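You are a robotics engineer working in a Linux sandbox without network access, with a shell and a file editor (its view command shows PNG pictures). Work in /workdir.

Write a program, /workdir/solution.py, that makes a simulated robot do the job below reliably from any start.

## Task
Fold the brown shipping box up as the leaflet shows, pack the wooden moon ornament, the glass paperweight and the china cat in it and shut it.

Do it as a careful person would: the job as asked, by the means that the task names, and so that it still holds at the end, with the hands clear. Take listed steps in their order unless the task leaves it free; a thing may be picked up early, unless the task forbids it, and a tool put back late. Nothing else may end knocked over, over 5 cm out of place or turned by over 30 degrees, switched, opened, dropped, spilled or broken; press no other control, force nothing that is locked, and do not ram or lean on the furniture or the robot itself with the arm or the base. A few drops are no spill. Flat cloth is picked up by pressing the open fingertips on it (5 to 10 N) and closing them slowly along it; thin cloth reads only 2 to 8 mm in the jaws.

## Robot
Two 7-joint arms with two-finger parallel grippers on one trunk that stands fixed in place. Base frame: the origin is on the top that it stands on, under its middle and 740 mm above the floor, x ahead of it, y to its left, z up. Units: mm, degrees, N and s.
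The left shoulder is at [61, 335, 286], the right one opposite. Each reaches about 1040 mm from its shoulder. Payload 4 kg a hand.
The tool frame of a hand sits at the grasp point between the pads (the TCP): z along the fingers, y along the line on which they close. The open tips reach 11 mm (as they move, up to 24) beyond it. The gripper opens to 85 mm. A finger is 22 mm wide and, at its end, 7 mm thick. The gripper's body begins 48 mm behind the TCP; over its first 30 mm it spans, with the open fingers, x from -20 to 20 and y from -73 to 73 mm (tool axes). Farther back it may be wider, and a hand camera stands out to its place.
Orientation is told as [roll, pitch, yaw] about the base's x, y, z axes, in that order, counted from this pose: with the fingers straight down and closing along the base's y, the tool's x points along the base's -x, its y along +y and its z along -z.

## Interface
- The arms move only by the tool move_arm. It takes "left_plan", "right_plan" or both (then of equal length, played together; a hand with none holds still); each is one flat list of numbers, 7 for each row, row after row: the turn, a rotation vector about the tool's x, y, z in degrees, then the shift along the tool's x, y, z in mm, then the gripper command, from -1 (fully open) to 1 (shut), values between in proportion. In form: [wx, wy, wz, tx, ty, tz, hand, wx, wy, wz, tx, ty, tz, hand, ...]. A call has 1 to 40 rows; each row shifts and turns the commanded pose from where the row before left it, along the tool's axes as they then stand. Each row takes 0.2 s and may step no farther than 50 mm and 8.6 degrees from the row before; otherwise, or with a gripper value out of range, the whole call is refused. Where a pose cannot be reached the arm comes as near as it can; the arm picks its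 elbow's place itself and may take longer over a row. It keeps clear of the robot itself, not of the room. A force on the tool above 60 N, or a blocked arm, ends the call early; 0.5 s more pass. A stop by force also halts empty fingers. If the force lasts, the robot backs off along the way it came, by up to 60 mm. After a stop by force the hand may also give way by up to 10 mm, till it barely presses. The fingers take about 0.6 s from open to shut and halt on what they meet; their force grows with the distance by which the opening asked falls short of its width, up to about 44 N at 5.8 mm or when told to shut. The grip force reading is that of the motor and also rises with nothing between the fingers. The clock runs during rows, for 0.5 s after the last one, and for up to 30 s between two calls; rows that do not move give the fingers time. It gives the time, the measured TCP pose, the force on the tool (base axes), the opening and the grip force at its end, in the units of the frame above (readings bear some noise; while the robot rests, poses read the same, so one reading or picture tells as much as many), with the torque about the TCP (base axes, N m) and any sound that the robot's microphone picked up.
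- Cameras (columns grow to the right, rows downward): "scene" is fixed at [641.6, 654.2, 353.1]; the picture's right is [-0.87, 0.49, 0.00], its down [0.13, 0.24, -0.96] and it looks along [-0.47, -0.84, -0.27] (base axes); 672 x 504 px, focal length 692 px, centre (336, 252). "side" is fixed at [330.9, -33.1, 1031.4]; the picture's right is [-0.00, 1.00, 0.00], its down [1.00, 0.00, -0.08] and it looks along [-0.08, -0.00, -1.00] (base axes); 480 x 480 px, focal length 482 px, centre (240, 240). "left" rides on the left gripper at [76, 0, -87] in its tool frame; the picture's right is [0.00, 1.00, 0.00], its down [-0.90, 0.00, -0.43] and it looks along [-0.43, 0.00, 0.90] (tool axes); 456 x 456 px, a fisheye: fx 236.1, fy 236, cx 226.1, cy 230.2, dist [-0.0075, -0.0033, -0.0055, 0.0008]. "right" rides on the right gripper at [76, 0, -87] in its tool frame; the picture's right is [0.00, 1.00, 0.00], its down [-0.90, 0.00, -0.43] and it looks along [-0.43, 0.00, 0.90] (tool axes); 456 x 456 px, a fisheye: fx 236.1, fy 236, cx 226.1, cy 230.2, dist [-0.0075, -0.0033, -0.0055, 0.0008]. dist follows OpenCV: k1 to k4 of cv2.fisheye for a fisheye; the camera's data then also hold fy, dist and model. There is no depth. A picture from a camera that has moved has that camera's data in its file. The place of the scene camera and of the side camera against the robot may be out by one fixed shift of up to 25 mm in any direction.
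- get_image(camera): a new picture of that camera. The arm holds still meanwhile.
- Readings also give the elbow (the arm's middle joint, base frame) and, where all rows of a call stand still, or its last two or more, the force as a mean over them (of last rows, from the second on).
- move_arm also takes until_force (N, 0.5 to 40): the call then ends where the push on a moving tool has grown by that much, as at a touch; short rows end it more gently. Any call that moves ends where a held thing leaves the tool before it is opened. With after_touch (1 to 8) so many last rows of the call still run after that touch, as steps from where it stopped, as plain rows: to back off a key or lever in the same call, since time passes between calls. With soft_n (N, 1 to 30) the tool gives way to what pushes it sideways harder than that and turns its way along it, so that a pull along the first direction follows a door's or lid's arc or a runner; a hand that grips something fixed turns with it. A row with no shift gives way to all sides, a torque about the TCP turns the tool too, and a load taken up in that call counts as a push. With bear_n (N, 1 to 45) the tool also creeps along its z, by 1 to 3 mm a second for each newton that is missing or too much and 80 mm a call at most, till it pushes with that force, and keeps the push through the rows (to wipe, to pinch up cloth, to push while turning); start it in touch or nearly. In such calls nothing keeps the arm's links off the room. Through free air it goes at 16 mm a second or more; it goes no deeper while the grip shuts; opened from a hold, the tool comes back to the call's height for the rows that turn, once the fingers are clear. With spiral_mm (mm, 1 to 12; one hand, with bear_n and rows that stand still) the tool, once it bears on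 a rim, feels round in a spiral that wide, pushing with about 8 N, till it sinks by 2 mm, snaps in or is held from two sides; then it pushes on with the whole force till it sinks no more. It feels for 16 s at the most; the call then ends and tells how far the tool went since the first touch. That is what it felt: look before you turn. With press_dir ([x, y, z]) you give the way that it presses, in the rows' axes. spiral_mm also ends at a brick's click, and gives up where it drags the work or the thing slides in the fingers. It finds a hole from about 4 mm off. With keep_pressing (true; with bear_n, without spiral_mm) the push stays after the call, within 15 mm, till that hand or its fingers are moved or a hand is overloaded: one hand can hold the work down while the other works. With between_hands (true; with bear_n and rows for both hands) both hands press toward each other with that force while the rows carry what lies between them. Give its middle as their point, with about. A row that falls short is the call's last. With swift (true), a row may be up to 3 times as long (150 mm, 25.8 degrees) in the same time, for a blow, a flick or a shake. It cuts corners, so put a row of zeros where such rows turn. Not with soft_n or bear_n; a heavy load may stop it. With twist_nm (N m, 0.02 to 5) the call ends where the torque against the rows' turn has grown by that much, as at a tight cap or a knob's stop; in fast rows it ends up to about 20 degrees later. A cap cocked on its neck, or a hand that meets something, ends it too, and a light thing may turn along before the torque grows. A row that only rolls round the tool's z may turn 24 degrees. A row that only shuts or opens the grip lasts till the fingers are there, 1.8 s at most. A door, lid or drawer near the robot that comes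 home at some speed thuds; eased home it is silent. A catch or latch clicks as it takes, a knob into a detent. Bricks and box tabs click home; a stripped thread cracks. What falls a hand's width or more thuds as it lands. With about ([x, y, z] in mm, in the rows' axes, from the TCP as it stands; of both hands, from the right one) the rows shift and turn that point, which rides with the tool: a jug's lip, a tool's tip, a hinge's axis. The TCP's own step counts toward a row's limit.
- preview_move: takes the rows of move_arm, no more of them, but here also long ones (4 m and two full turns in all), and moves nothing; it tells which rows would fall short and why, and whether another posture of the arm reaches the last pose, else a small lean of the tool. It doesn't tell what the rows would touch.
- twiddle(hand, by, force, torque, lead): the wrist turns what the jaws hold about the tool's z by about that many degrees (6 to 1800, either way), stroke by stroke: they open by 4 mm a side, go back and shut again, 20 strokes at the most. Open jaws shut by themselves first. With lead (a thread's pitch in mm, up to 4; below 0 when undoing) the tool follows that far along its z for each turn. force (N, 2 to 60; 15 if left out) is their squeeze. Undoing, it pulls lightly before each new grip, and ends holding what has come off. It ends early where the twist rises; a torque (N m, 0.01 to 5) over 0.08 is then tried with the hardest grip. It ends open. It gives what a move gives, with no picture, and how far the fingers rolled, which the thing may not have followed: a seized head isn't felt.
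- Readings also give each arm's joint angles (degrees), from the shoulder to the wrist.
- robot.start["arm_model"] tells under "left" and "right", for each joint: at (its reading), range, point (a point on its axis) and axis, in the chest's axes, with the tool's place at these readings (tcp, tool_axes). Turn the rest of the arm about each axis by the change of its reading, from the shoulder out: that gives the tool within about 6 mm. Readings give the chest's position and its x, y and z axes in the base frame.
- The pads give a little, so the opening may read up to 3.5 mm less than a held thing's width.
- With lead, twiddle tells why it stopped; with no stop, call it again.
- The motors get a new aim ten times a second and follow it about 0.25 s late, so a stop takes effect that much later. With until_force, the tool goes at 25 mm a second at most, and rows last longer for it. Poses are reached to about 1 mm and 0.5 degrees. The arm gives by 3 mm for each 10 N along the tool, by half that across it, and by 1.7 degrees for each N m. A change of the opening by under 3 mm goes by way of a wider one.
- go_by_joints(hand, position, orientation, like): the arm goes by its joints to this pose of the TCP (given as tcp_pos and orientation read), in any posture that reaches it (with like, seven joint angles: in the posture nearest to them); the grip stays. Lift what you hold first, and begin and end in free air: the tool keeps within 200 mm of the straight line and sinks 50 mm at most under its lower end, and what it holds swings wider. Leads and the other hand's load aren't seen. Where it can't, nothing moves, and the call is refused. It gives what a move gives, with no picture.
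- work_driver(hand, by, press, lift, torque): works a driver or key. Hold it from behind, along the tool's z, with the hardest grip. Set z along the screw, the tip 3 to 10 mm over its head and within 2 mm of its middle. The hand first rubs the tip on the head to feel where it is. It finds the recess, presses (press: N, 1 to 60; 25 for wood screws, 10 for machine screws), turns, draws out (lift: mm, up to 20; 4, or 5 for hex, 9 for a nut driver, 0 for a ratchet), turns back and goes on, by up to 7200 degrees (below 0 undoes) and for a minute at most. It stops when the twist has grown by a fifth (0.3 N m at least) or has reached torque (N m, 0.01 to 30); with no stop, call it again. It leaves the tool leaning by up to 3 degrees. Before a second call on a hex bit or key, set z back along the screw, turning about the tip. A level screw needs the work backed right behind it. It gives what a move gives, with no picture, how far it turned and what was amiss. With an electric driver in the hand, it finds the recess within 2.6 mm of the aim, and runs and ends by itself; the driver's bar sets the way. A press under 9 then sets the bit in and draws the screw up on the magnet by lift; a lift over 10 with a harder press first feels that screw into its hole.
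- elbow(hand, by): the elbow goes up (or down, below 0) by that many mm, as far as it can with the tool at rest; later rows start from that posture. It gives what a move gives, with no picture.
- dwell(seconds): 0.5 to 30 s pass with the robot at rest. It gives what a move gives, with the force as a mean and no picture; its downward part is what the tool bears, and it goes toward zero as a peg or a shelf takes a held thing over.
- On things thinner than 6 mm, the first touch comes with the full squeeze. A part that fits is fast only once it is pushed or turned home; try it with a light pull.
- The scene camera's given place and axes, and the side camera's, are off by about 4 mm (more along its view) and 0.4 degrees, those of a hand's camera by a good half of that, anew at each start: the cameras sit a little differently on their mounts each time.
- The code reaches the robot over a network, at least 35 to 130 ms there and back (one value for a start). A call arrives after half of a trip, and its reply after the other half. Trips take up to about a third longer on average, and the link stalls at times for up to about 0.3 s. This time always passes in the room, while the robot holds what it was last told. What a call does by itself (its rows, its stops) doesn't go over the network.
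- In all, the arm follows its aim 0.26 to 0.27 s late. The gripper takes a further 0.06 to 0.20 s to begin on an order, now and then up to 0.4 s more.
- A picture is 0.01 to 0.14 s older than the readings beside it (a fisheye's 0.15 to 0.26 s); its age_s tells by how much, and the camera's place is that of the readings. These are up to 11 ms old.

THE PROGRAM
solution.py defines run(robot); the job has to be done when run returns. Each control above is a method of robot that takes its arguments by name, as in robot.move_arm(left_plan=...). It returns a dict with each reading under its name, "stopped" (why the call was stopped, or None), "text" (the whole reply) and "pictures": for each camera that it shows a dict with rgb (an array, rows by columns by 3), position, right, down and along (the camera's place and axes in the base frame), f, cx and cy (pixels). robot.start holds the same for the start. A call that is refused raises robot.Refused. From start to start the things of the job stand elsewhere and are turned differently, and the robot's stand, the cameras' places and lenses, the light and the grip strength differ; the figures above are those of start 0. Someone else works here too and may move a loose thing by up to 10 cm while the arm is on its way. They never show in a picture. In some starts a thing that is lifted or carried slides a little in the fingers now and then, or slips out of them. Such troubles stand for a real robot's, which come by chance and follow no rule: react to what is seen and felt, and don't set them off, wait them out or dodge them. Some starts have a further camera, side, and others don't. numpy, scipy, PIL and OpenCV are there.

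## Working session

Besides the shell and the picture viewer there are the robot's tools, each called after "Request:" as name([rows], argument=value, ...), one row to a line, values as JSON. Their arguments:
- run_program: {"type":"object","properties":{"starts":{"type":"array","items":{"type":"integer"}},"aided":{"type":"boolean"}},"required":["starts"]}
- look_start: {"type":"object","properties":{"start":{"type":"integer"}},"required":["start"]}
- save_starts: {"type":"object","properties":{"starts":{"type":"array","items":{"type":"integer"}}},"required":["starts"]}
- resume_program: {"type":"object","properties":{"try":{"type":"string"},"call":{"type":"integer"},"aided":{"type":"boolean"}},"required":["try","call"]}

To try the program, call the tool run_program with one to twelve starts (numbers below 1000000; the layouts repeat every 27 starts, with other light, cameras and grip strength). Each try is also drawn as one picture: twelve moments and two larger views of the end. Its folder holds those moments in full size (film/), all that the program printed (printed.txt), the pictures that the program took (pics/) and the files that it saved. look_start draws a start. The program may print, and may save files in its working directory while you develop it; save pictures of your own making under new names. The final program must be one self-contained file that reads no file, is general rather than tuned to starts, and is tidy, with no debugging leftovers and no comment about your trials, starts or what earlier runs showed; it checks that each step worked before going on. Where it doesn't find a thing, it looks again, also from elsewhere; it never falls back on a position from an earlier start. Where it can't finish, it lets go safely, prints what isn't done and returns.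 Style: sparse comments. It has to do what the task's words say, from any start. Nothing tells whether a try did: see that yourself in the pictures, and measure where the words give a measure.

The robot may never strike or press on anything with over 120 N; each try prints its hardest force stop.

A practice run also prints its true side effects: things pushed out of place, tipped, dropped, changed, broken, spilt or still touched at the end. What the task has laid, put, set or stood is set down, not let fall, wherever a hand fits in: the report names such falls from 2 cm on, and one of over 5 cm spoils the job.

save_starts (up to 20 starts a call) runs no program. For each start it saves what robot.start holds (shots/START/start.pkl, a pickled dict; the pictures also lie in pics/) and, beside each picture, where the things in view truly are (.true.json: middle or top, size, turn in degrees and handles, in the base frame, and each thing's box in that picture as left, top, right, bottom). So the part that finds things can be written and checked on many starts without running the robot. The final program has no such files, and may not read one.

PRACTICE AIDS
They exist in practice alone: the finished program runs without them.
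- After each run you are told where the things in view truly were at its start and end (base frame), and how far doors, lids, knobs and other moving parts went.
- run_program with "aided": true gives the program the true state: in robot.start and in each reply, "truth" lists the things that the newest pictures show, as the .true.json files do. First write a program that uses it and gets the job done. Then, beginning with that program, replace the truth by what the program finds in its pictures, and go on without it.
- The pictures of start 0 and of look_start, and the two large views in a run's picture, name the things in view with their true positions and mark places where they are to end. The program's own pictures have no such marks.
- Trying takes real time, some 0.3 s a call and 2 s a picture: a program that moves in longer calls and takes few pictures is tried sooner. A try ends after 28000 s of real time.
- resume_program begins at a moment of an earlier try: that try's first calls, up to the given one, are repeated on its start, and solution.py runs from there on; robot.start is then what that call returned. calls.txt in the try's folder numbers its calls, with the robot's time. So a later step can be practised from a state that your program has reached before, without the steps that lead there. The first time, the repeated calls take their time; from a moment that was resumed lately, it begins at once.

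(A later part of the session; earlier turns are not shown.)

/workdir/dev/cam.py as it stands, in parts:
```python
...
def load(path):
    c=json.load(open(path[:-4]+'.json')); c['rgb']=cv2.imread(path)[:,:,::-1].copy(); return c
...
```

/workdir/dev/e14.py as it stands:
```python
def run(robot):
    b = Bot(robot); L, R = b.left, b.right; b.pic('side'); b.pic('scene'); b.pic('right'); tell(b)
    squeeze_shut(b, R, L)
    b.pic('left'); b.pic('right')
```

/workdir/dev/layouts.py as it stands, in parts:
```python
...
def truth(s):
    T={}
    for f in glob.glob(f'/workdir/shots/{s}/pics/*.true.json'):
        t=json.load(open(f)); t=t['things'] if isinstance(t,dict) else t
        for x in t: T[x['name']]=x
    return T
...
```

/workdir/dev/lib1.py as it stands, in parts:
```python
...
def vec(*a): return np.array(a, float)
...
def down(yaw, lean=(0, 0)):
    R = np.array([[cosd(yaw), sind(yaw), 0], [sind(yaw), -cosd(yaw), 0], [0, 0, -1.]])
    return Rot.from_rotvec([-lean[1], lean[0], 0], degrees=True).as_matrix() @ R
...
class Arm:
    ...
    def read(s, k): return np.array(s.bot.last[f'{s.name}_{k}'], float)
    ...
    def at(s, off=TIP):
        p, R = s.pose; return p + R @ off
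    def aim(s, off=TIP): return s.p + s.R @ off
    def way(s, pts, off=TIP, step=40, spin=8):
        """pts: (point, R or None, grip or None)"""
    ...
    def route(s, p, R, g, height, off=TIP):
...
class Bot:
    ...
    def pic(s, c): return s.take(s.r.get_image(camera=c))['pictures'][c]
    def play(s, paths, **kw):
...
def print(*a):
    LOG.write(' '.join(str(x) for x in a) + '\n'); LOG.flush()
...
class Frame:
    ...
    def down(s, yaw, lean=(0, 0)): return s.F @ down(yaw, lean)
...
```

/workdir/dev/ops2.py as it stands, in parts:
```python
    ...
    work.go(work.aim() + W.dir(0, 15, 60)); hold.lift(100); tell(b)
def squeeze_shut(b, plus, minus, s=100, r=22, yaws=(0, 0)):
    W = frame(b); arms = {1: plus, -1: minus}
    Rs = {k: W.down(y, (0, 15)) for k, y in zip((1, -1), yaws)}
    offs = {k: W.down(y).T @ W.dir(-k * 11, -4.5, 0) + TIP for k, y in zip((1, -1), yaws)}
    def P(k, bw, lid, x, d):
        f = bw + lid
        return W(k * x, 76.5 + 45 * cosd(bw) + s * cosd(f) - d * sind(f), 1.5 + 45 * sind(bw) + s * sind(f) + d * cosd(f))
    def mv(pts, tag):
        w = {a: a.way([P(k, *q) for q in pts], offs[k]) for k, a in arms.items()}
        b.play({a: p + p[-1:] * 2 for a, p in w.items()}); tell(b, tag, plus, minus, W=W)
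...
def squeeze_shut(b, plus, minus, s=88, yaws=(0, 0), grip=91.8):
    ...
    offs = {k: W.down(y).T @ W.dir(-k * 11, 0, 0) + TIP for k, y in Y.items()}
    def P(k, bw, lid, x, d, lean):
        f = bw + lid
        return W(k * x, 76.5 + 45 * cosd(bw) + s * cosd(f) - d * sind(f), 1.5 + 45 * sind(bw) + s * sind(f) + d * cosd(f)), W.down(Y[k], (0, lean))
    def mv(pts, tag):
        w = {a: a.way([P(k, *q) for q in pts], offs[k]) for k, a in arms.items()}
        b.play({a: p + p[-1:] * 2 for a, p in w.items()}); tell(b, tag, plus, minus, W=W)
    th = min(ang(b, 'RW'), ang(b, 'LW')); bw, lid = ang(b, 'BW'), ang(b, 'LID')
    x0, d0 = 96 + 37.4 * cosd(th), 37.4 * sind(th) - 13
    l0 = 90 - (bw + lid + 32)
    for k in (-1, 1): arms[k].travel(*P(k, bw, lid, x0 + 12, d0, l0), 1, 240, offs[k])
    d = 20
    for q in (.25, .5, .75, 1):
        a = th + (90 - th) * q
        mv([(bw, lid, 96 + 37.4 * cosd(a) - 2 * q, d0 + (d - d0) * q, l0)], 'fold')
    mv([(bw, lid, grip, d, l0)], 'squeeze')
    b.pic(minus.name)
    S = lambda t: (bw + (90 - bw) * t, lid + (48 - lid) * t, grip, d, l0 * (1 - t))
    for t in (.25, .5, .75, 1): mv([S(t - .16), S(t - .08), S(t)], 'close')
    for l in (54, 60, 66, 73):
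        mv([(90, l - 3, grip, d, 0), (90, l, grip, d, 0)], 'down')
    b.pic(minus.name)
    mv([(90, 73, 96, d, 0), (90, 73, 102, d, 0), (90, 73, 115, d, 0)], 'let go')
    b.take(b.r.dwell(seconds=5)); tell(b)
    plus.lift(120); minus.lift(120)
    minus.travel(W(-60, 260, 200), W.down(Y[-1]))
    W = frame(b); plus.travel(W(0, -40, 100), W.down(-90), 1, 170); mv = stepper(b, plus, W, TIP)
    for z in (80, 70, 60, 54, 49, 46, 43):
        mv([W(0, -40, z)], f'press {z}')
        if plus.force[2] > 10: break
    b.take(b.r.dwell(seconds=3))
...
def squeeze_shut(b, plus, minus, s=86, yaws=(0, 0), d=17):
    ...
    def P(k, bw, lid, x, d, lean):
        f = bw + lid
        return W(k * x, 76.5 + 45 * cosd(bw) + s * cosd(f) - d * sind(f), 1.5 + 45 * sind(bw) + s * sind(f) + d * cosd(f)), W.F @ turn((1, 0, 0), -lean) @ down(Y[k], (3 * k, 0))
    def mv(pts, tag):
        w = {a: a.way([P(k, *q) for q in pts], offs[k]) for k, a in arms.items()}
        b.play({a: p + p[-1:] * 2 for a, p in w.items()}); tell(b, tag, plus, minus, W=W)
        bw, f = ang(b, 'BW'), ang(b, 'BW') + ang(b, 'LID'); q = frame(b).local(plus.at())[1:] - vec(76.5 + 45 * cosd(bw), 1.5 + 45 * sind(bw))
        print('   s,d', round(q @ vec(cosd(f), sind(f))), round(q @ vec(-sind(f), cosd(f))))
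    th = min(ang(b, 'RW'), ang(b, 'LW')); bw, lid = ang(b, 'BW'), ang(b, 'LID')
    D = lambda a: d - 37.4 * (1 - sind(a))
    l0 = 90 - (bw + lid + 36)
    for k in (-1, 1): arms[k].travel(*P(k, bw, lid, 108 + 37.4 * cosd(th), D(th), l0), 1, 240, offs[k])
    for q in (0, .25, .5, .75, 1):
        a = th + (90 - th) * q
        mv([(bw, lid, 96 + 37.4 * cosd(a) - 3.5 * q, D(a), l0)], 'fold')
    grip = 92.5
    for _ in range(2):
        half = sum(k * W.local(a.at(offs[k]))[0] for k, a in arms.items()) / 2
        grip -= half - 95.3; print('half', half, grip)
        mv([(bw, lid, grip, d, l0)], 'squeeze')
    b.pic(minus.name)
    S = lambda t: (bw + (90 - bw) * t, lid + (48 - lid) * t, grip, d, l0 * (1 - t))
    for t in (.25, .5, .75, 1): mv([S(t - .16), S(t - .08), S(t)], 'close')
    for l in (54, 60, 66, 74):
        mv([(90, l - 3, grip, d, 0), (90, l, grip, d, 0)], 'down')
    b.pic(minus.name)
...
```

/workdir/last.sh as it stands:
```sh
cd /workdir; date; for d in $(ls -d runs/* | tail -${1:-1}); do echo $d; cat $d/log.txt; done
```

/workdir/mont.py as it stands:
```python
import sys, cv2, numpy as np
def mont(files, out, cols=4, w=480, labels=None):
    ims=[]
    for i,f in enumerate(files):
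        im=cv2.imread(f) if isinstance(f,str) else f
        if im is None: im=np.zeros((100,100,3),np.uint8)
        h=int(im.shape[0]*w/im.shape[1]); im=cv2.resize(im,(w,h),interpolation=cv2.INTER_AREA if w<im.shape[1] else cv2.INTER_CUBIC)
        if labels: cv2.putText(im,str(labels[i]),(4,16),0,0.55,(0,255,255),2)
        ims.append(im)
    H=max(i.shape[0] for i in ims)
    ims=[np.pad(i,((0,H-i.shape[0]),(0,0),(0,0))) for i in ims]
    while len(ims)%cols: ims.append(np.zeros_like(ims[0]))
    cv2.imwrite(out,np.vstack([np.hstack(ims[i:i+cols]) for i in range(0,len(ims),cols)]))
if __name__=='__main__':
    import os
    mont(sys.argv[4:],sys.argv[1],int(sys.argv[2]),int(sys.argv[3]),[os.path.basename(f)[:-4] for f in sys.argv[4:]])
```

Request:
resume_program(try="041_start17", call=255, aided=true)

```text
start 17: the program ran to its end; ended at 609 s after 41 calls; force stops 0; side effects: none; picture: runs/044_start17/film.png
truly, at the start (base frame, mm): brown shipping box middle [184.0, 147.0, 2.0], turned -10.0 degrees; wooden moon ornament middle [158.0, 597.0, 14.0], turned -8.0 degrees; brown shipping box inside top [184.0, 149.0, 3.0], turned -10.0 degrees; glass paperweight middle [352.0, 532.0, 16.0], turned -74.0 degrees; china cat middle [261.0, 494.0, 14.0], turned 14.0 degrees; brown shipping box right front ear middle [286.0, 26.0, 2.0], turned to -0.0 degrees (shut 90.0, open 0.0); brown shipping box right side middle [304.0, 127.0, 2.0], turned to 0.0 degrees (shut 90.0, open 0.0); brown shipping box front wall middle [167.0, 50.0, 2.0], turned to -0.0 degrees (shut 90.0, open 0.0); brown shipping box wall top middle [163.0, 24.0, 2.0], turned to -0.0 degrees (shut 90.0, open 0.0); brown shipping box inner wall middle [158.0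, -1.0, 2.0], turned to 0.0 degrees (shut 90.0, open 0.0); brown shipping box right back ear middle [321.0, 224.0, 2.0], turned to 0.0 degrees (shut 90.0, open 0.0); brown shipping box lid flap middle [232.0, 426.0, 2.0], turned to 0.0 degrees (shut 90.0, open 0.0); brown shipping box right lid wing middle [328.0, 322.0, 2.0], turned to 0.0 degrees (shut 90.0, open 0.0); brown shipping box back wall middle [201.0, 245.0, 2.0], turned to -0.0 degrees (shut 90.0, open 0.0); model tree middle [235.0, 770.0, 22.0], turned 90.0 degrees; brown shipping box lid middle [217.0, 338.0, 2.0], turned to 0.0 degrees (shut 90.0, open 0.0)
truly, at the end (base frame, mm): brown shipping box middle [248.0, -50.0, 2.0], turned -9.0 degrees; wooden moon ornament middle [191.0, -46.0, 17.0], turned -8.0 degrees; brown shipping box inside top [249.0, -48.0, 3.0], turned -9.0 degrees; glass paperweight middle [245.0, -52.0, 19.0], turned -75.0 degrees; china cat middle [303.0, -57.0, 17.0], turned -13.0 degrees; brown shipping box lid flap middle [252.0, -26.0, 151.0], turned to 95.9 degrees (shut 90.0, open 0.0); brown shipping box lid middle [260.0, 22.0, 98.0], turned to 70.2 degrees (shut 90.0, open 0.0); brown shipping box wall top middle [237.0, -123.0, 47.0], turned to 88.6 degrees (shut 90.0, open 0.0); brown shipping box right lid wing middle [352.0, -9.0, 93.0], turned to 84.7 degrees (shut 90.0, open 0.0); brown shipping box left lid wing middle [162.0, 21.0, 93.0], turned to 84.6 degrees (shut 90.0, open 0.0); brown shipping box inner wall middle [237.0, -119.0, 25.0], turned to 90.5 degrees (shut 90.0, open 0.0); brown shipping box front wall middle [236.0, -126.0, 24.0], turned to 89.3 degrees (shut 90.0, open 0.0); brown shipping box right side middle [347.0, -66.0, 24.0],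 turned to 89.0 degrees (shut 90.0, open 0.0); brown shipping box left side middle [150.0, -34.0, 24.0], turned to 89.0 degrees (shut 90.0, open 0.0); brown shipping box right back ear middle [333.0, 12.0, 24.0], turned to 88.2 degrees (shut 90.0, open 0.0); brown shipping box left back ear middle [187.0, 36.0, 24.0], turned to 86.4 degrees (shut 90.0, open 0.0)
truly, parts that move: brown shipping box right front ear turns from 90 (shut) to 0 (open) degrees: -0 at the start, -0 to -0 on the way, -0 at the end; brown shipping box right side turns from 90 (shut) to 0 (open) degrees: 0 at the start, 0 to 91.6 on the way, 89 at the end; brown shipping box front wall turns from 90 (shut) to 0 (open) degrees: -0 at the start, -0 to 89.3 on the way, 89.3 at the end; brown shipping box wall top turns from 90 (shut) to 0 (open) degrees: -0 at the start, -0 to 88.6 on the way, 88.6 at the end; brown shipping box inner wall turns from 90 (shut) to 0 (open) degrees: 0 at the start, 0 to 90.5 on the way, 90.5 at the end; brown shipping box right back ear turns from 90 (shut) to 0 (open) degrees: 0 at the start, 0 to 107.6 on the way, 88.2 at the end; brown shipping box lid flap turns from 90 (shut) to 0 (open) degrees: 0 at the start, 0 to 95.9 on the way, 95.9 at the end; brown shipping box right lid wing turns from 90 (shut) to 0 (open) degrees: 0 at the start, 0 to 93.8 on the way, 84.7 at the end
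```

```bash
cd /workdir; ./last.sh | cut -c1-230 | sed 's/RBE=.. LBE=.. //; s/FW=.. WT=.. IW=.. //'; ls runs/044_start17/pics/*.png | tail -4
```

```text
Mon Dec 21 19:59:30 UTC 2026
runs/044_start17
#3 530s  box [263, -58, 2] 1.0  RS=91 LS=89 LBE=86 BW=49 LID=32 FL=96 RW=35 LW=35
#6 539s fold box [263, -58, 2] 1.0  RS=91 LS=89 BW=49 LID=32 FL=96 RW=35 LW=35 | r [138.5 121.6 120.6] F[-0.1  0.  -0.1] | l [-139.4  121.9  120.1] F[ 0.1 -0.2 -0.1]
   s,d 87 -1
#7 540s fold box [263, -58, 2] 1.0  RS=91 LS=89 BW=48 LID=32 FL=96 RW=46 LW=45 | r [131.  114.1 121.4] F[ 1.2 -0.4  0. ] | l [-131.4  115.9  121.6] F[-0.8  0.4  0.9]
   s,d 86 8
#8 542s fold box [263, -58, 2] 1.0  RS=91 LS=89 BW=47 LID=32 FL=96 RW=62 LW=60 | r [123.1 108.8 122.1] F[ 1.2 -0.  -0.4] | l [-123.6  111.   122. ] F[-1.9 -0.3  1.5]
   s,d 87 15
#9 543s fold box [263, -58, 2] 1.0  RS=91 LS=89 BW=46 LID=34 FL=96 RW=76 LW=74 | r [114.6 106.1 122.7] F[ 2.4 -0.1 -0.4] | l [-115.3  107.6  121.8] F[-2.9 -0.1  2. ]
   s,d 87 19
#10 544s fold box [263, -58, 2] 1.0  RS=91 LS=89 BW=45 LID=34 FL=96 RW=89 LW=89 | r [107.8 104.5 122.8] F[ 5.2  0.6 -0.1] | l [-106.8  106.2  122. ] F[-5.  -0.3  1.8]
   s,d 87 20
half 96.28694670124608 91.51305329875392
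#11 545s squeeze box [263, -58, 2] 1.0  RS=91 LS=89 BW=45 LID=34 FL=96 RW=90 LW=90 | r [107.5 104.2 122.8] F[6.  0.  0.2] | l [-106.3  105.7  122.1] F[-5.6  1.   1.2]
   s,d 87 20
half 95.88791225132078 90.92514104743313
#12 546s squeeze box [263, -58, 2] 1.0  RS=91 LS=89 BW=45 LID=34 FL=96 RW=92 LW=93 | r [106.8 104.  123. ] F[ 6.3 -0.3  0. ] | l [-105.1  105.7  122.1] F[-6.9  0.3  1.7]
   s,d 87 21
#14 548s close box [263, -59, 2] 1.0  RS=91 LS=89 LFE=90 BW=54 LID=39 FL=96 RW=94 LW=95 | r [105.7  76.5 124.9] F[ 6.  -0.1 -0.1] | l [-104.6   77.6  123.3] F[-5.5 -0.2  0.1]
   s,d 88 21
#15 550s close box [261, -61, 2] 0.0  RS=91 LS=89 LFE=90 BW=55 LID=49 FL=96 RW=92 LW=95 | r [105.5  49.4 120.9] F[ 5.2 -0.   1.2] | l [-105.2   50.   118.5] F[-5.2  1.   2.7]
   s,d 92 27
#16 551s close box [261, -61, 2] -1.0  RS=91 LS=89 LFE=90 BW=49 LID=65 FL=96 RW=90 LW=93 | r [105.7  23.9 109.4] F[5.6 0.5 1.9] | l [-105.    23.   107.9] F[-5.3 -1.6  2.3]
   s,d 98 38
#17 553s close box [259, -62, 1] -2.0  RS=90 LS=89 LFE=90 BW=49 LID=71 FL=96 RW=87 LW=85 | r [105.6   2.6  93.5] F[6.6 0.9 3. ] | l [-104.1    0.7   93.7] F[-6.7 -0.9  7.9]
   s,d 97 51
#18 554s down box [259, -62, 1] -2.0  RS=90 LS=89 LFE=90 RBE=101 LBE=100 BW=49 LID=71 FL=96 RW=87 LW=85 | r [105.4  -1.6  85. ] F[7.  2.2 2.7] | l [-104.    -3.4   88.2] F[-5.9 -2.2 12.3]
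   s,d 92 59
#19 556s down box [259, -62, 1] -3.0  RS=90 LS=89 LFE=90 RBE=105 LBE=102 BW=49 LID=71 FL=96 RW=88 LW=85 | r [105.2  -5.5  76.9] F[5.6 0.7 2.4] | l [-104.2   -7.6   80.7] F[-6.3 -2.8 14.7]
   s,d 86 65
#20 557s down box [258, -59, 1] -4.0  RS=92 LS=89 LFE=90 RBE=108 LBE=102 BW=49 LID=71 FL=96 RW=90 LW=85 | r [104.2  -8.7  67.5] F[4.4 0.4 2.7] | l [-103.5   -9.9   71.9] F[-5.3 -3.5 14.2]
   s,d 80 73
#21 558s down box [252, -51, 2] -8.0  RS=89 LS=89 LFE=90 BW=49 LID=71 FL=96 RW=85 LW=85 | r [101.5 -11.3  52.9] F[-0.1 -0.2  0.1] | l [-102.1  -10.    54.4] F[-0.5 -1.8  4.4]
   s,d 69 83
#23 560s let go box [248, -50, 2] -9.0  RS=89 LS=89 LFE=90 BW=49 LID=70 FL=96 RW=85 LW=85 | r [125.7 -10.6  54.8] F[0.1 0.2 0.1] | l [-126.4   -9.1   52.9] F[-0.3 -0.3 -0.1]
   s,d 66 77
#24 566s  box [248, -50, 2] -9.0  RS=89 LS=89 LFE=90 BW=49 LID=70 FL=96 RW=85 LW=85
#29 575s press 80 box [248, -50, 2] -9.0  RS=89 LS=89 LFE=90 BW=48 LID=70 FL=96 RW=85 LW=85 | r [ -0.1 -41.1  79.5] F[ 0.2  0.2 -0.7]
#30 576s press 70 box [248, -50, 2] -9.0  RS=89 LS=89 LFE=90 BW=48 LID=70 FL=96 RW=85 LW=85 | r [ -0.8 -41.3  69.2] F[-0.   0.2 -0.5]
#31 578s press 60 box [248, -50, 2] -9.0  RS=89 LS=89 LFE=90 BW=48 LID=70 FL=96 RW=85 LW=85 | r [ -0.8 -40.7  59.7] F[-0.2  0.  -0.5]
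#32 579s press 54 box [248, -50, 2] -9.0  RS=89 LS=89 LFE=90 BW=48 LID=70 FL=96 RW=85 LW=85 | r [ -0.2 -40.4  54.3] F[-0.4 -0.4 -0.5]
#33 580s press 49 box [248, -50, 2] -9.0  RS=89 LS=89 LFE=90 BW=48 LID=70 FL=96 RW=85 LW=85 | r [  0.1 -39.4  49.7] F[ 0.   0.5 -0.1]
#34 581s press 46 box [248, -50, 2] -9.0  RS=89 LS=89 LFE=90 BW=48 LID=70 FL=96 RW=85 LW=85 | r [  0.6 -39.4  46.5] F[-0.2 -0.  -0.1]
#35 582s press 43 box [248, -50, 2] -9.0  RS=89 LS=89 LFE=90 BW=48 LID=70 FL=96 RW=85 LW=85 | r [  0.4 -39.4  43.4] F[-0.2 -0.   0.1]
#38 588s  box [248, -50, 2] -9.0  RS=89 LS=89 LFE=90 BW=48 LID=70 FL=96 RW=85 LW=85
#39 609s  box [248, -50, 2] -9.0  RS=89 LS=89 LFE=90 BW=48 LID=70 FL=96 RW=85 LW=85
runs/044_start17/pics/319_left.png
runs/044_start17/pics/329_left.png
runs/044_start17/pics/348_left.png
runs/044_start17/pics/349_right.png
```

```bash
cd /workdir/dev; python3 - <<'E'
s=open('ops2.py').read()
i=s.rindex('def squeeze_shut'); h=s[:s.index('def squeeze_shut')]; t=s[i:]
t=t.replace("s=86","s=92").replace("def P(k, bw, lid, x, d, lean):","def P(k, bw, lid, x, d, lean, out=3):").replace("(3 * k, 0)","(out * k, 0)")
t=t.replace("    grip = 92.5\n","    grip = 92.5\n    mv([(bw, lid, grip, d, l0, 14)], 'roll')\n").replace("mv([(bw, lid, grip, d, l0)], 'squeeze')","mv([(bw, lid, grip, d, l0, 14)], 'squeeze')")
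t=t.replace("l0 * (1 - t))","l0 * (1 - t), 14)").replace("grip, d, 0)","grip, d, 0, 14)").replace("96, d, 0)","96, d, 0, 14)").replace("102, d, 0)","102, d, 0, 14)").replace("115, d, 0)","115, d, 0, 14)")
t=t.replace("D = lambda a: d -","D = lambda a: d - 2 -")
open('ops2.py','w').write(h+t)
E
cat lib1.py ops.py ops2.py e14.py > ../solution.py
```

```text
(no output)
```

Request:
resume_program(try="041_start17", call=255, aided=true)

```text
start 17: the program ran to its end; ended at 609 s after 42 calls; force stops 0; side effects: none; picture: runs/045_start17/film.png
truly, at the start (base frame, mm): brown shipping box middle [184.0, 147.0, 2.0], turned -10.0 degrees; wooden moon ornament middle [158.0, 597.0, 14.0], turned -8.0 degrees; brown shipping box inside top [184.0, 149.0, 3.0], turned -10.0 degrees; glass paperweight middle [352.0, 532.0, 16.0], turned -74.0 degrees; china cat middle [261.0, 494.0, 14.0], turned 14.0 degrees; brown shipping box right front ear middle [286.0, 26.0, 2.0], turned to -0.0 degrees (shut 90.0, open 0.0); brown shipping box right side middle [304.0, 127.0, 2.0], turned to 0.0 degrees (shut 90.0, open 0.0); brown shipping box front wall middle [167.0, 50.0, 2.0], turned to -0.0 degrees (shut 90.0, open 0.0); brown shipping box wall top middle [163.0, 24.0, 2.0], turned to -0.0 degrees (shut 90.0, open 0.0); brown shipping box inner wall middle [158.0, -1.0, 2.0], turned to 0.0 degrees (shut 90.0, open 0.0); brown shipping box right back ear middle [321.0, 224.0, 2.0], turned to 0.0 degrees (shut 90.0, open 0.0); brown shipping box lid flap middle [232.0, 426.0, 2.0], turned to 0.0 degrees (shut 90.0, open 0.0); brown shipping box right lid wing middle [328.0, 322.0, 2.0], turned to 0.0 degrees (shut 90.0, open 0.0);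 brown shipping box back wall middle [201.0, 245.0, 2.0], turned to -0.0 degrees (shut 90.0, open 0.0); model tree middle [235.0, 770.0, 22.0], turned 90.0 degrees; brown shipping box lid middle [217.0, 338.0, 2.0], turned to 0.0 degrees (shut 90.0, open 0.0)
truly, at the end (base frame, mm): brown shipping box middle [263.0, -59.0, 2.0], turned 1.0 degrees; wooden moon ornament middle [204.0, -61.0, 17.0], turned 1.0 degrees; brown shipping box inside top [263.0, -57.0, 3.0], turned 1.0 degrees; glass paperweight middle [258.0, -59.0, 19.0], turned -66.0 degrees; china cat middle [317.0, -55.0, 17.0], turned -3.0 degrees; brown shipping box wall top middle [265.0, -132.0, 47.0], turned to 88.6 degrees (shut 90.0, open 0.0); brown shipping box lid middle [263.0, -54.0, 44.0], turned to 91.6 degrees (shut 90.0, open 0.0); brown shipping box inner wall middle [265.0, -128.0, 25.0], turned to 90.5 degrees (shut 90.0, open 0.0); brown shipping box lid flap middle [264.0, -123.0, 23.0], turned to 95.9 degrees (shut 90.0, open 0.0); brown shipping box front wall middle [265.0, -135.0, 24.0], turned to 89.3 degrees (shut 90.0, open 0.0); brown shipping box right lid wing middle [358.0, -54.0, 27.0], turned to 87.7 degrees (shut 90.0, open 0.0); brown shipping box left lid wing middle [168.0, -59.0, 27.0], turned to 87.5 degrees (shut 90.0, open 0.0); brown shipping box right side middle [362.0, -56.0, 24.0], turned to 90.6 degrees (shut 90.0, open 0.0); brown shipping box left side middle [164.0, -61.0, 24.0], turned to 89.3 degrees (shut 90.0, open 0.0); brown shipping box back wall middle [261.0, 18.0, 24.0], turned to 90.5 degrees (shut 90.0, open 0.0); brown shipping box right back ear middle [334.0, 16.0, 24.0], turned to 90.0 degrees (shut 90.0, open 0.0)
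truly, parts that move: brown shipping box right front ear turns from 90 (shut) to 0 (open) degrees: -0 at the start, -0 to -0 on the way, -0 at the end; brown shipping box right side turns from 90 (shut) to 0 (open) degrees: 0 at the start, 0 to 91.1 on the way, 90.6 at the end; brown shipping box front wall turns from 90 (shut) to 0 (open) degrees: -0 at the start, -0 to 89.4 on the way, 89.3 at the end; brown shipping box wall top turns from 90 (shut) to 0 (open) degrees: -0 at the start, -0 to 88.6 on the way, 88.6 at the end; brown shipping box inner wall turns from 90 (shut) to 0 (open) degrees: 0 at the start, 0 to 90.5 on the way, 90.5 at the end; brown shipping box right back ear turns from 90 (shut) to 0 (open) degrees: 0 at the start, 0 to 90 on the way, 90 at the end; brown shipping box lid flap turns from 90 (shut) to 0 (open) degrees: 0 at the start, 0 to 95.9 on the way, 95.9 at the end; brown shipping box right lid wing turns from 90 (shut) to 0 (open) degrees: 0 at the start, 0 to 98 on the way, 87.7 at the end
```

```bash
cd /workdir; ./last.sh | cut -c1-230 | sed 's/RBE=8. LBE=8. //; s/FW=.. WT=.. IW=.. //' | sed -e ':a;N;$!ba;s/\n   s,d/ sd/g'; ls runs/045_start17/pics/*.png | tail -4
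```

```text
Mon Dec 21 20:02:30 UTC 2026
runs/045_start17
#3 530s  box [263, -58, 2] 1.0  RS=91 LS=89 LBE=86 BW=49 LID=32 FL=96 RW=35 LW=35
#6 538s fold box [263, -58, 2] 1.0  RS=91 LS=89 BW=49 LID=32 FL=96 RW=35 LW=35 | r [138.2 123.4 126.1] F[ 0.1  0.2 -0.1] | l [-139.8  125.5  125.2] F[ 0.2 -0.2 -0.2] sd 92 -2
#7 539s fold box [263, -58, 2] 1.0  RS=91 LS=89 BW=48 LID=31 FL=96 RW=44 LW=44 | r [131.1 117.7 127. ] F[ 1.  -0.3  0. ] | l [-131.8  119.   126.5] F[-0.8  0.2  0.3] sd 92 6
#8 540s fold box [263, -58, 2] 1.0  RS=91 LS=89 BW=48 LID=31 FL=96 RW=61 LW=60 | r [123.1 111.4 127.8] F[ 1.3 -0.1  0. ] | l [-123.5  113.6  127.6] F[-1.4 -0.1  0.2] sd 92 13
#9 541s fold box [263, -58, 2] 1.0  RS=91 LS=89 BW=48 LID=31 FL=96 RW=76 LW=76 | r [114.4 109.  128.5] F[ 1.9 -0.3  0. ] | l [-114.6  110.8  128.1] F[-2.2  0.2  1. ] sd 92 16
#10 542s fold box [263, -58, 2] 1.0  RS=91 LS=89 BW=47 LID=32 FL=96 RW=88 LW=88 | r [108.3 107.2 128.6] F[ 5.5 -0.6  0.1] | l [-106.6  109.9  127.7] F[-5.8  0.3  1.2] sd 92 18
#11 544s roll box [264, -58, 2] 1.0  RS=91 LS=89 BW=48 LID=32 FL=96 RW=90 LW=88 | r [107.5 106.4 127.2] F[ 5.8 -0.3  0.9] | l [-105.9  108.3  126.3] F[-5.1  0.1  0.5] sd 91 16
half 96.00357042378243 91.79642957621756
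#12 545s squeeze box [264, -58, 2] 1.0  RS=91 LS=89 BW=48 LID=32 FL=96 RW=90 LW=89 | r [107.4 106.6 127.1] F[ 6.5 -0.8  0.9] | l [-105.5  108.2  126.2] F[-6.5  0.8  0.6] sd 91 16
half 95.74541387880058 91.35101569741698
#13 546s squeeze box [264, -58, 2] 1.0  RS=91 LS=89 BW=48 LID=32 FL=96 RW=94 LW=90 | r [106.2 106.  127.1] F[6.8 0.2 0.6] | l [-105.2  107.6  126.4] F[-7.   0.6  0.5] sd 91 16
#15 548s close box [264, -59, 2] 1.0  RS=91 LS=89 LFE=90 BW=58 LID=36 FL=96 RW=95 LW=92 | r [105.2  76.9 129.3] F[ 5.5 -0.1 -0.4] | l [-105.5   77.6  127.4] F[-5.9  0.4  0.1] sd 91 17
#16 550s close box [264, -59, 2] 1.0  RS=91 LS=89 LFE=90 BW=67 LID=42 FL=96 RW=94 LW=91 | r [105.9  46.1 123.4] F[ 5.9 -0.5  0.7] | l [-105.3   47.4  121.8] F[-5.1 -0.3  0.4] sd 91 19
#17 551s close box [264, -59, 2] 1.0  RS=91 LS=89 LFE=90 BW=76 LID=47 FL=96 RW=95 LW=94 | r [105.8  20.6 112. ] F[ 5.9 -0.2  1.2] | l [-104.2   21.5  110.8] F[-5.9 -0.1  0.1] sd 92 20
#18 553s close box [264, -60, 2] 1.0  RS=91 LS=89 LFE=90 BW=76 LID=52 FL=96 RW=96 LW=94 | r [105.   -3.1  94.2] F[5.7 0.  1.2] | l [-104.4   -1.8   93.1] F[-5.5 -0.  -0.1] sd 93 40
#19 554s down box [264, -60, 2] 1.0  RS=91 LS=89 LFE=90 BW=76 LID=57 FL=96 RW=97 LW=95 | r [105.2  -8.1  85.7] F[5.  0.1 1.1] | l [-104.3   -7.    85.2] F[-5.6 -0.7  0.7] sd 93 42
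#20 556s down box [264, -59, 2] 1.0  RS=91 LS=89 LFE=90 BW=76 LID=62 FL=96 RW=97 LW=94 | r [104.8 -12.1  76. ] F[ 5.3 -0.4  0.5] | l [-104.4  -11.    75.6] F[-4.6 -0.2  0.5] sd 94 43
#21 557s down box [263, -59, 2] 1.0  RS=91 LS=89 LFE=90 BW=76 LID=68 FL=96 RW=98 LW=95 | r [104.4 -14.7  66.3] F[ 5.8 -0.2  0.6] | l [-104.4  -13.6   65.6] F[-5.  -0.5  0.8] sd 94 43
#22 558s down box [263, -59, 2] 1.0  RS=91 LS=89 LFE=90 BW=76 LID=76 FL=96 RW=98 LW=95 | r [104.3 -16.4  54. ] F[ 4.7 -0.4  0.4] | l [-104.4  -15.3   54. ] F[-5.1 -0.5  1.2] sd 95 42
#24 560s let go box [263, -59, 2] 1.0  RS=91 LS=89 LFE=90 BW=76 LID=76 FL=96 RW=89 LW=87 | r [124.8 -16.4  53.2] F[ 0.6 -0.2  0.2] | l [-125.9  -15.4   52.4] F[ 0.1  0.1 -0.3] sd 94 42
#25 566s  box [263, -59, 2] 1.0  RS=91 LS=89 LFE=90 BW=76 LID=76 FL=96 RW=89 LW=87
#30 575s press 80 box [263, -59, 2] 1.0  RS=91 LS=89 LFE=90 BW=88 LID=78 FL=96 RW=88 LW=87 | r [  0.4 -39.7  81.2] F[-0.   0.1  0.3]
#31 576s press 70 box [263, -59, 2] 1.0  RS=91 LS=89 LFE=90 RBE=90 LBE=89 BW=89 LID=81 FL=96 RW=88 LW=87 | r [  0.4 -39.8  70.6] F[0.3 0.  0.8]
#32 577s press 60 box [263, -59, 2] 1.0  RS=91 LS=89 LFE=90 RBE=90 LBE=89 BW=90 LID=84 FL=96 RW=88 LW=87 | r [  0.4 -40.1  61.3] F[-0.  -0.1  0.7]
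#33 579s press 54 box [263, -59, 2] 1.0  RS=91 LS=89 LFE=90 RBE=90 LBE=89 BW=90 LID=87 FL=96 RW=88 LW=87 | r [  0.7 -39.7  55. ] F[ 0.1 -0.6  1.8]
#34 580s press 49 box [263, -59, 2] 1.0  RS=91 LS=89 LFE=90 RBE=90 LBE=89 BW=90 LID=89 FL=96 RW=88 LW=87 | r [  0.2 -39.2  50. ] F[ 0.3 -0.3  1.1]
#35 581s press 46 box [263, -59, 2] 1.0  RS=91 LS=89 LFE=90 RBE=90 LBE=89 BW=90 LID=90 FL=96 RW=88 LW=87 | r [  0.1 -39.5  47.4] F[0.3 0.  2.6]
#36 582s press 43 box [263, -59, 2] 1.0  RS=91 LS=89 LFE=90 RBE=90 LBE=89 BW=90 LID=91 FL=96 RW=88 LW=88 | r [  0.2 -39.4  44.5] F[ 0.6 -0.4  2.9]
#39 588s  box [263, -59, 2] 1.0  RS=91 LS=89 LFE=90 RBE=90 LBE=90 BW=90 LID=92 FL=96 RW=88 LW=88
#40 609s  box [263, -59, 2] 1.0  RS=91 LS=89 LFE=90 RBE=90 LBE=90 BW=90 LID=92 FL=96 RW=88 LW=88
runs/045_start17/pics/320_left.png
runs/045_start17/pics/330_left.png
runs/045_start17/pics/349_left.png
runs/045_start17/pics/350_right.png
```

```bash
cd /workdir/dev; python3 - <<'E'
import pickle,numpy as np
from layouts import *
for s in range(27):
    st=pickle.load(open(f'/workdir/shots/{s}/start.pkl','rb'))
    T=truth(s); b=T['brown shipping box']
    print(s,np.round(st['left_tcp_pos']).astype(int),np.round(st['right_tcp_pos']).astype(int),np.round(st['left_orientation']).astype(int),np.round(st['left_elbow']).astype(int),np.round(st['right_elbow']).astype(int),b['centre'][:2],b['yaw'])
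names=set()
for s in range(40): names|={n for n in truth(s) if not n.startswith('brown')}
print(names)
print(st.keys()); print(st['arm_model']['left'])
E
python3 layouts.py
```

```text
0 [439 136 339] [ 419 -189  329] [0 0 0] [184 316 691] [ 168 -366  693] [255.0, -298.0] 2.0
1 [483 362 236] [374 -43 316] [0 0 0] [215 262 673] [ 164 -267  691] [178.0, -163.0] 7.0
2 [484 500 301] [372  58 334] [0 0 0] [234 321 671] [ 180 -192  663] [85.0, 160.0] -9.0
3 [372  58 252] [ 462 -437  311] [0 0 0] [172 266 690] [ 206 -259  675] [109.0, 180.0] -179.0
4 [411 568 341] [375  31 314] [0 0 0] [171 365 689] [ 175 -208  672] [154.0, 132.0] -10.0
5 [539 -72 285] [ 439 -611  248] [0 0 0] [320 153 566] [ 225 -409  663] [116.0, -145.0] -179.0
6 [484 351 234] [ 521 -153  242] [0 0 0] [229 200 648] [ 292 -356  636] [250.0, 250.0] -177.0
7 [536 -87 269] [ 207 -782  237] [0 0 0] [300 119 556] [ 162 -492  662] [95.0, -178.0] -172.0
8 [478 257 337] [ 499 -216  246] [0 0 0] [209 418 670] [ 264 -401  647] [30.0, 165.0] 175.0
9 [ 65 801 272] [374  39 248] [0 0 0] [ 83 497 667] [ 189 -192  662] [189.0, 147.0] -19.0
10 [543  -7 329] [  64 -801  283] [0 0 0] [274 152 601] [  70 -496  671] [60.0, -170.0] -166.0
11 [ 65 801 280] [371  66 338] [0 0 0] [ 84 493 669] [ 181 -182  662] [145.0, 152.0] 9.0
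12 [543  -9 306] [  65 -801  276] [0 0 0] [286 169 602] [  83 -501  671] [106.0, -154.0] 179.0
13 [508 368 238] [372 -53 309] [0 0 0] [232 264 661] [ 154 -268  691] [225.0, -194.0] -10.0
14 [483 249 241] [ 499 -216  241] [0 0 0] [227 390 666] [ 260 -399  647] [300.0, -214.0] -3.0
15 [537 -83 299] [ 439 -638  295] [0 0 0] [323 141 555] [ 226 -411  663] [164.0, 118.0] 173.0
16 [453  80 310] [ 477 -261  258] [0 0 0] [215 280 672] [ 224 -420  663] [197.0, 133.0] 154.0
17 [423 532 338] [376   1 304] [0 0 0] [178 336 692] [ 172 -228  678] [184.0, 147.0] -10.0
18 [543  -2 302] [  62 -676  311] [0 0 0] [315 216 604] [  59 -374  703] [62.0, -164.0] 167.0
19 [373 -50 324] [ 446 -519  288] [0 0 0] [178 195 669] [ 207 -332  681] [107.0, -170.0] 167.0
20 [376  -3 235] [ 496 -548  281] [0 0 0] [186 215 670] [ 265 -344  652] [57.0, 163.0] -176.0
21 [377 488 316] [375  24 251] [0 0 0] [106 343 704] [ 190 -205  666] [199.0, 119.0] -34.0
22 [538  78 327] [ 488 -393  323] [0 0 0] [293 279 628] [ 228 -215  654] [187.0, 166.0] -171.0
23 [446 112 310] [ 480 -256  321] [0 0 0] [211 316 676] [ 246 -466  641] [10.0, 166.0] -173.0
24 [543 -17 282] [ 433 -507  257] [0 0 0] [302 188 600] [ 203 -324  681] [100.0, -160.0] -176.0
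25 [208 782 241] [375  29 291] [0 0 0] [153 492 660] [ 176 -202  668] [128.0, 129.0] 0.0
26 [514 264 258] [ 446 -112  302] [0 0 0] [280 469 616] [ 220 -318  677] [218.0, -179.0] 1.0
{'small dome', 'model tree', 'tall tower', 'wooden moon ornament', 'leaflet', 'wide tower', 'china cat', 'large dome', 'glass paperweight', 'short tower'}
dict_keys(['stopped', 'text', 'time_s', 'left_tcp_pos', 'left_orientation', 'left_contact_force', 'left_ft_torque', 'left_finger_gap', 'left_gripper_force', 'left_joint angles', 'left_elbow', 'right_tcp_pos', 'right_orientation', 'right_contact_force', 'right_ft_torque', 'right_finger_gap', 'right_gripper_force', 'right_joint angles', 'right_elbow', 'chest position', 'chest axes', 'pictures', 'arm_model'])
{'at': [-29.93, 38.84, -68.24, 85.39, 36.22, 80.25, 140.01], 'range': [[-175.0, 175.0], [-126.0, 126.0], [-175.0, 175.0], [2.0, 145.0], [-175.0, 175.0], [-117.0, 117.0], [-175.0, 175.0]], 'point': [[60.0, 330.0, -128.3], [57.3, 334.7, 0.0], [168.5, 406.0, 163.9], [280.0, 467.5, 331.5], [434.6, 331.1, 299.9], [514.4, 263.9, 282.0], [514.3, 263.7, 114.5]], 'axis': [[0.0, 0.0, -1.0], [-0.499, 0.8666, 0.0], [0.5435, 0.3129, 0.7789], [0.4419, 0.6823, -0.5824], [0.7551, -0.6334, -0.1692], [0.6427, 0.7661, 0.0], [0.0001, -0.0001, -1.0]], 'slides': [False, False, False, False, False, False, False], 'tcp': [514.3, 263.7, -27.5], 'tool_axes': [[-1.0, 0.0, -0.0001], [0.0, 1.0, -0.0001], [0.0001, -0.0001, -1.0]]}
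```

View /workdir/m1.png

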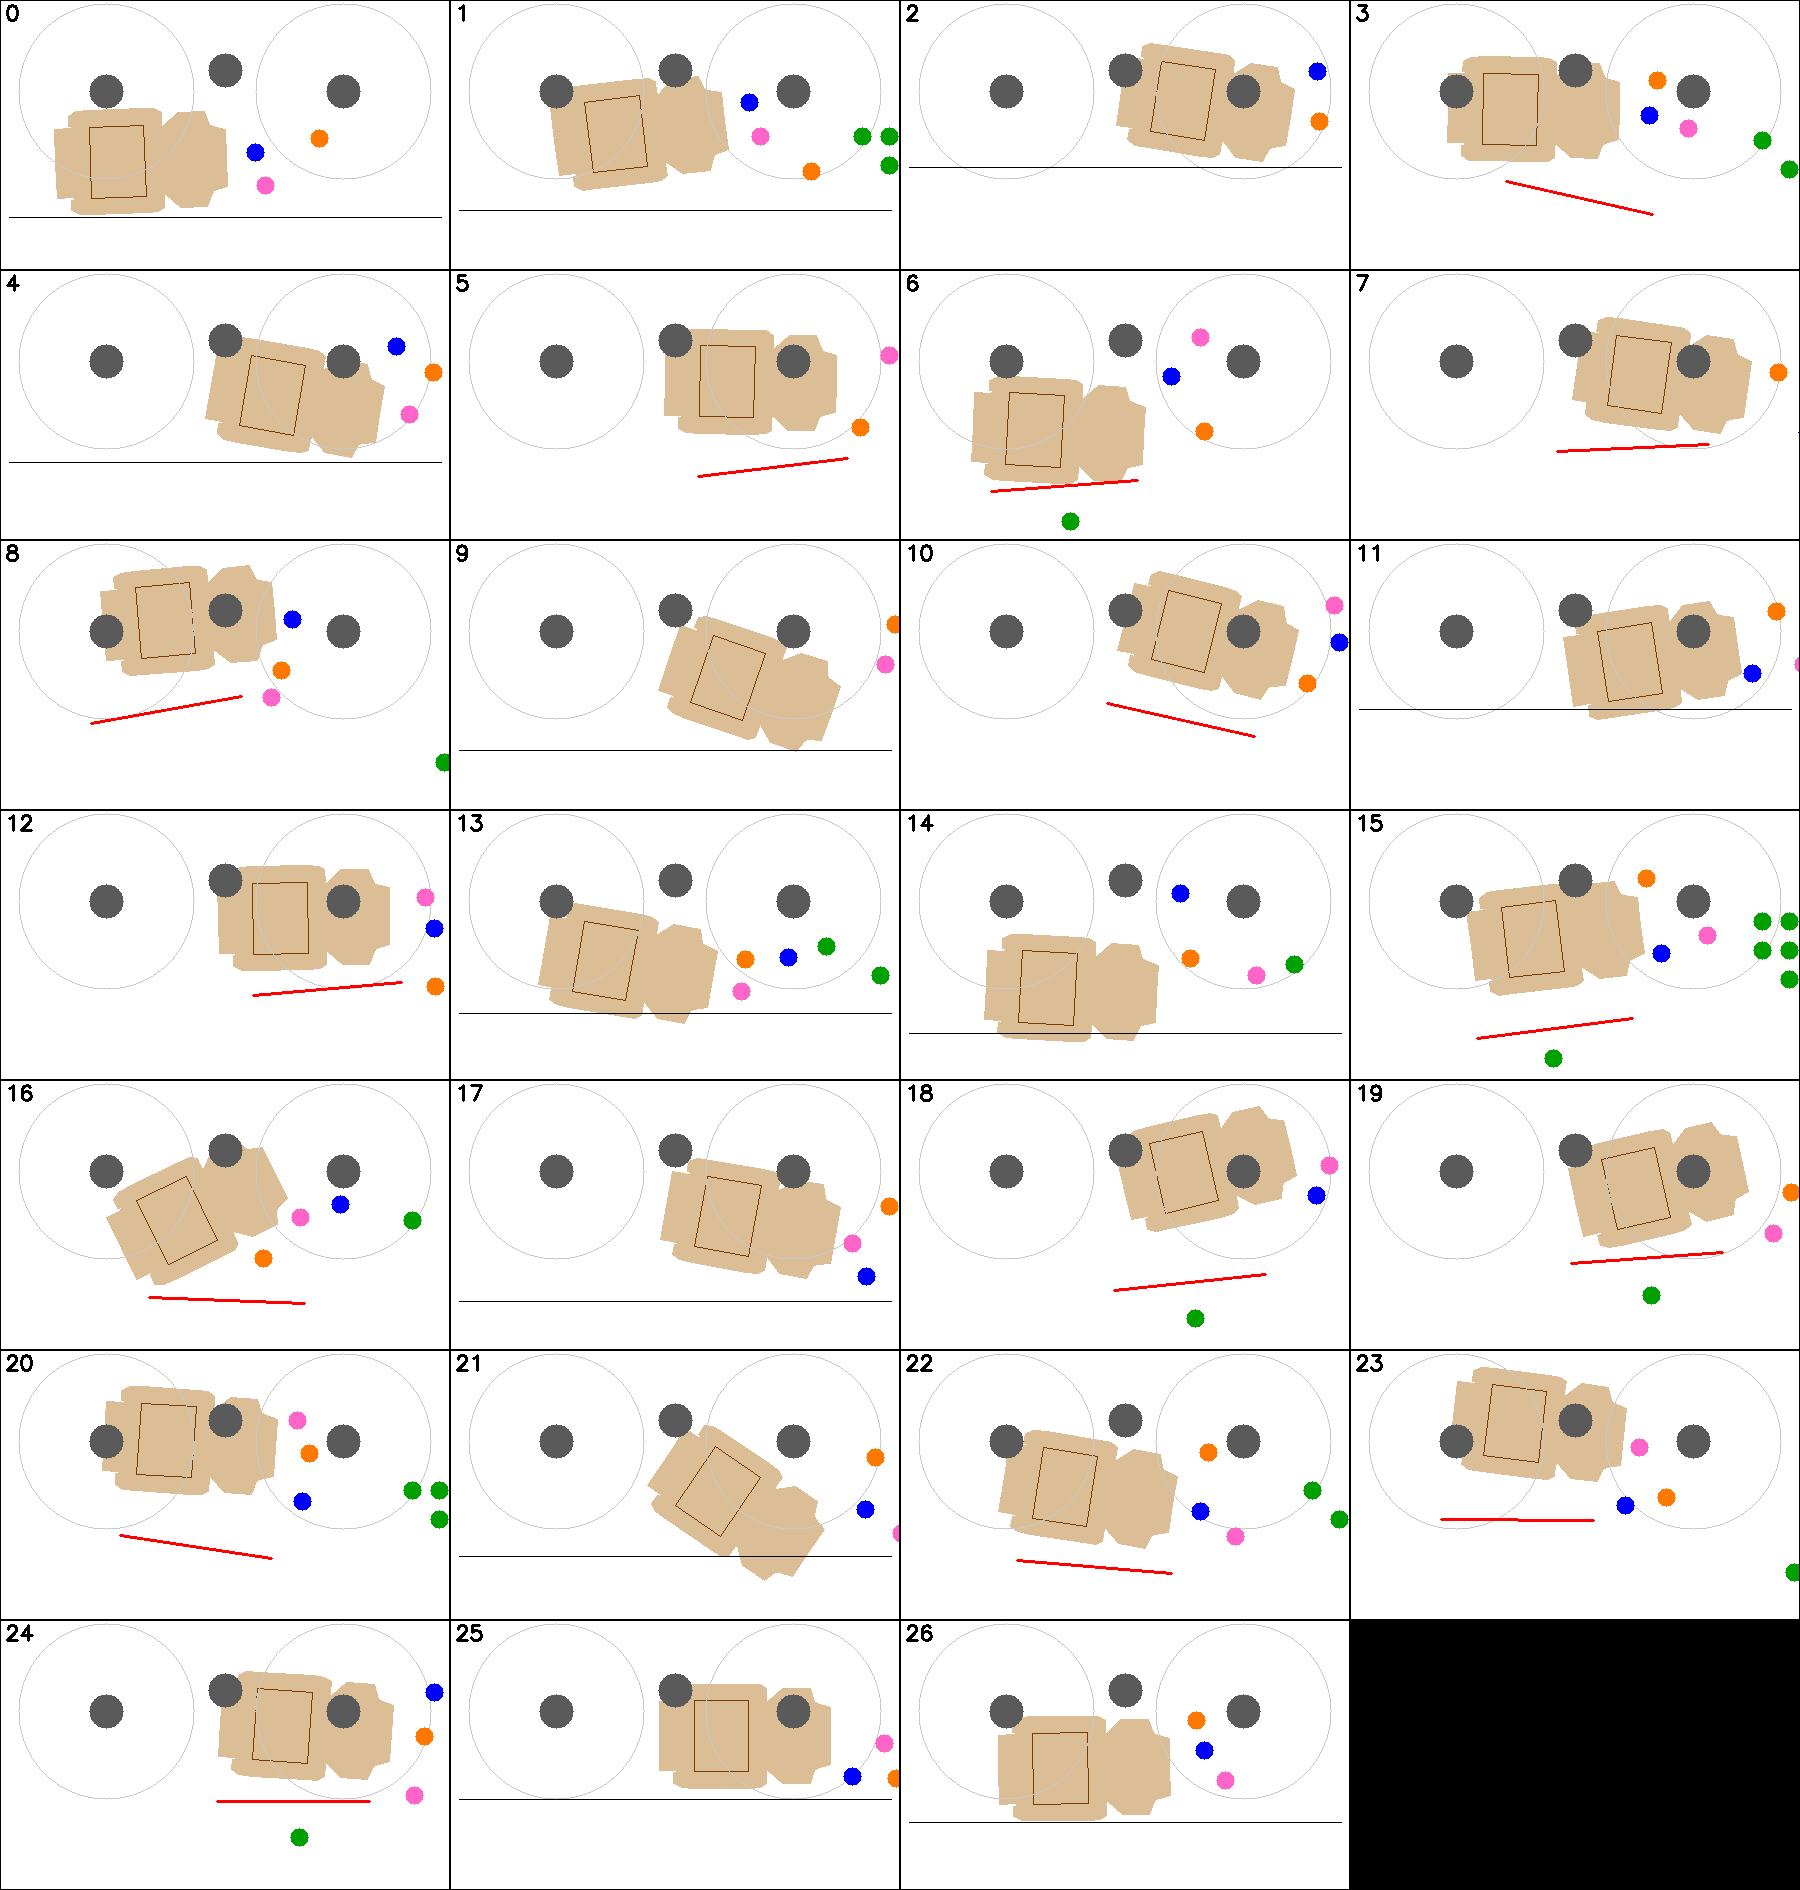

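```bash
cd /workdir/dev; cat > e15.py <<'E'
def run(robot):
    b = Bot(robot); L, R = b.left, b.right
    up = {a: a.way([vec(*a.aim()[:2], max(a.aim()[2], 320))]) for a in (L, R)}; b.play(up)
    def both(x, y, z, yaw, lean):
        b.play({a: a.route(vec(x, y * a.sign, z), down(yaw * a.sign, (lean[0], lean[1] * a.sign)), -1, 320) for a in (L, R)})
        b.play({a: [(a.p, a.R, -1)] for a in (L, R)})
        print(x, y, z, yaw, lean, *[(a.at(), a.read('joint angles'), a.read('elbow')) for a in (L, R)])
        b.pic('left'); b.pic('right')
    both(380, 200, 330, 0, (0, 0))
    both(380, 160, 330, -90, (0, 0))
    both(380, 160, 330, 90, (0, 0))
    both(350, 480, 330, 90, (0, 0))
    both(350, 480, 330, 0, (0, 0))
    b.pic('scene'); b.pic('side')
E
cat lib1.py e15.py > ../solution.py; cd ..; python3 mont.py m1.png 3 600 shots/{17,2,8,23,12,25}/pics/*scene.png
```

```text
(no output)
```

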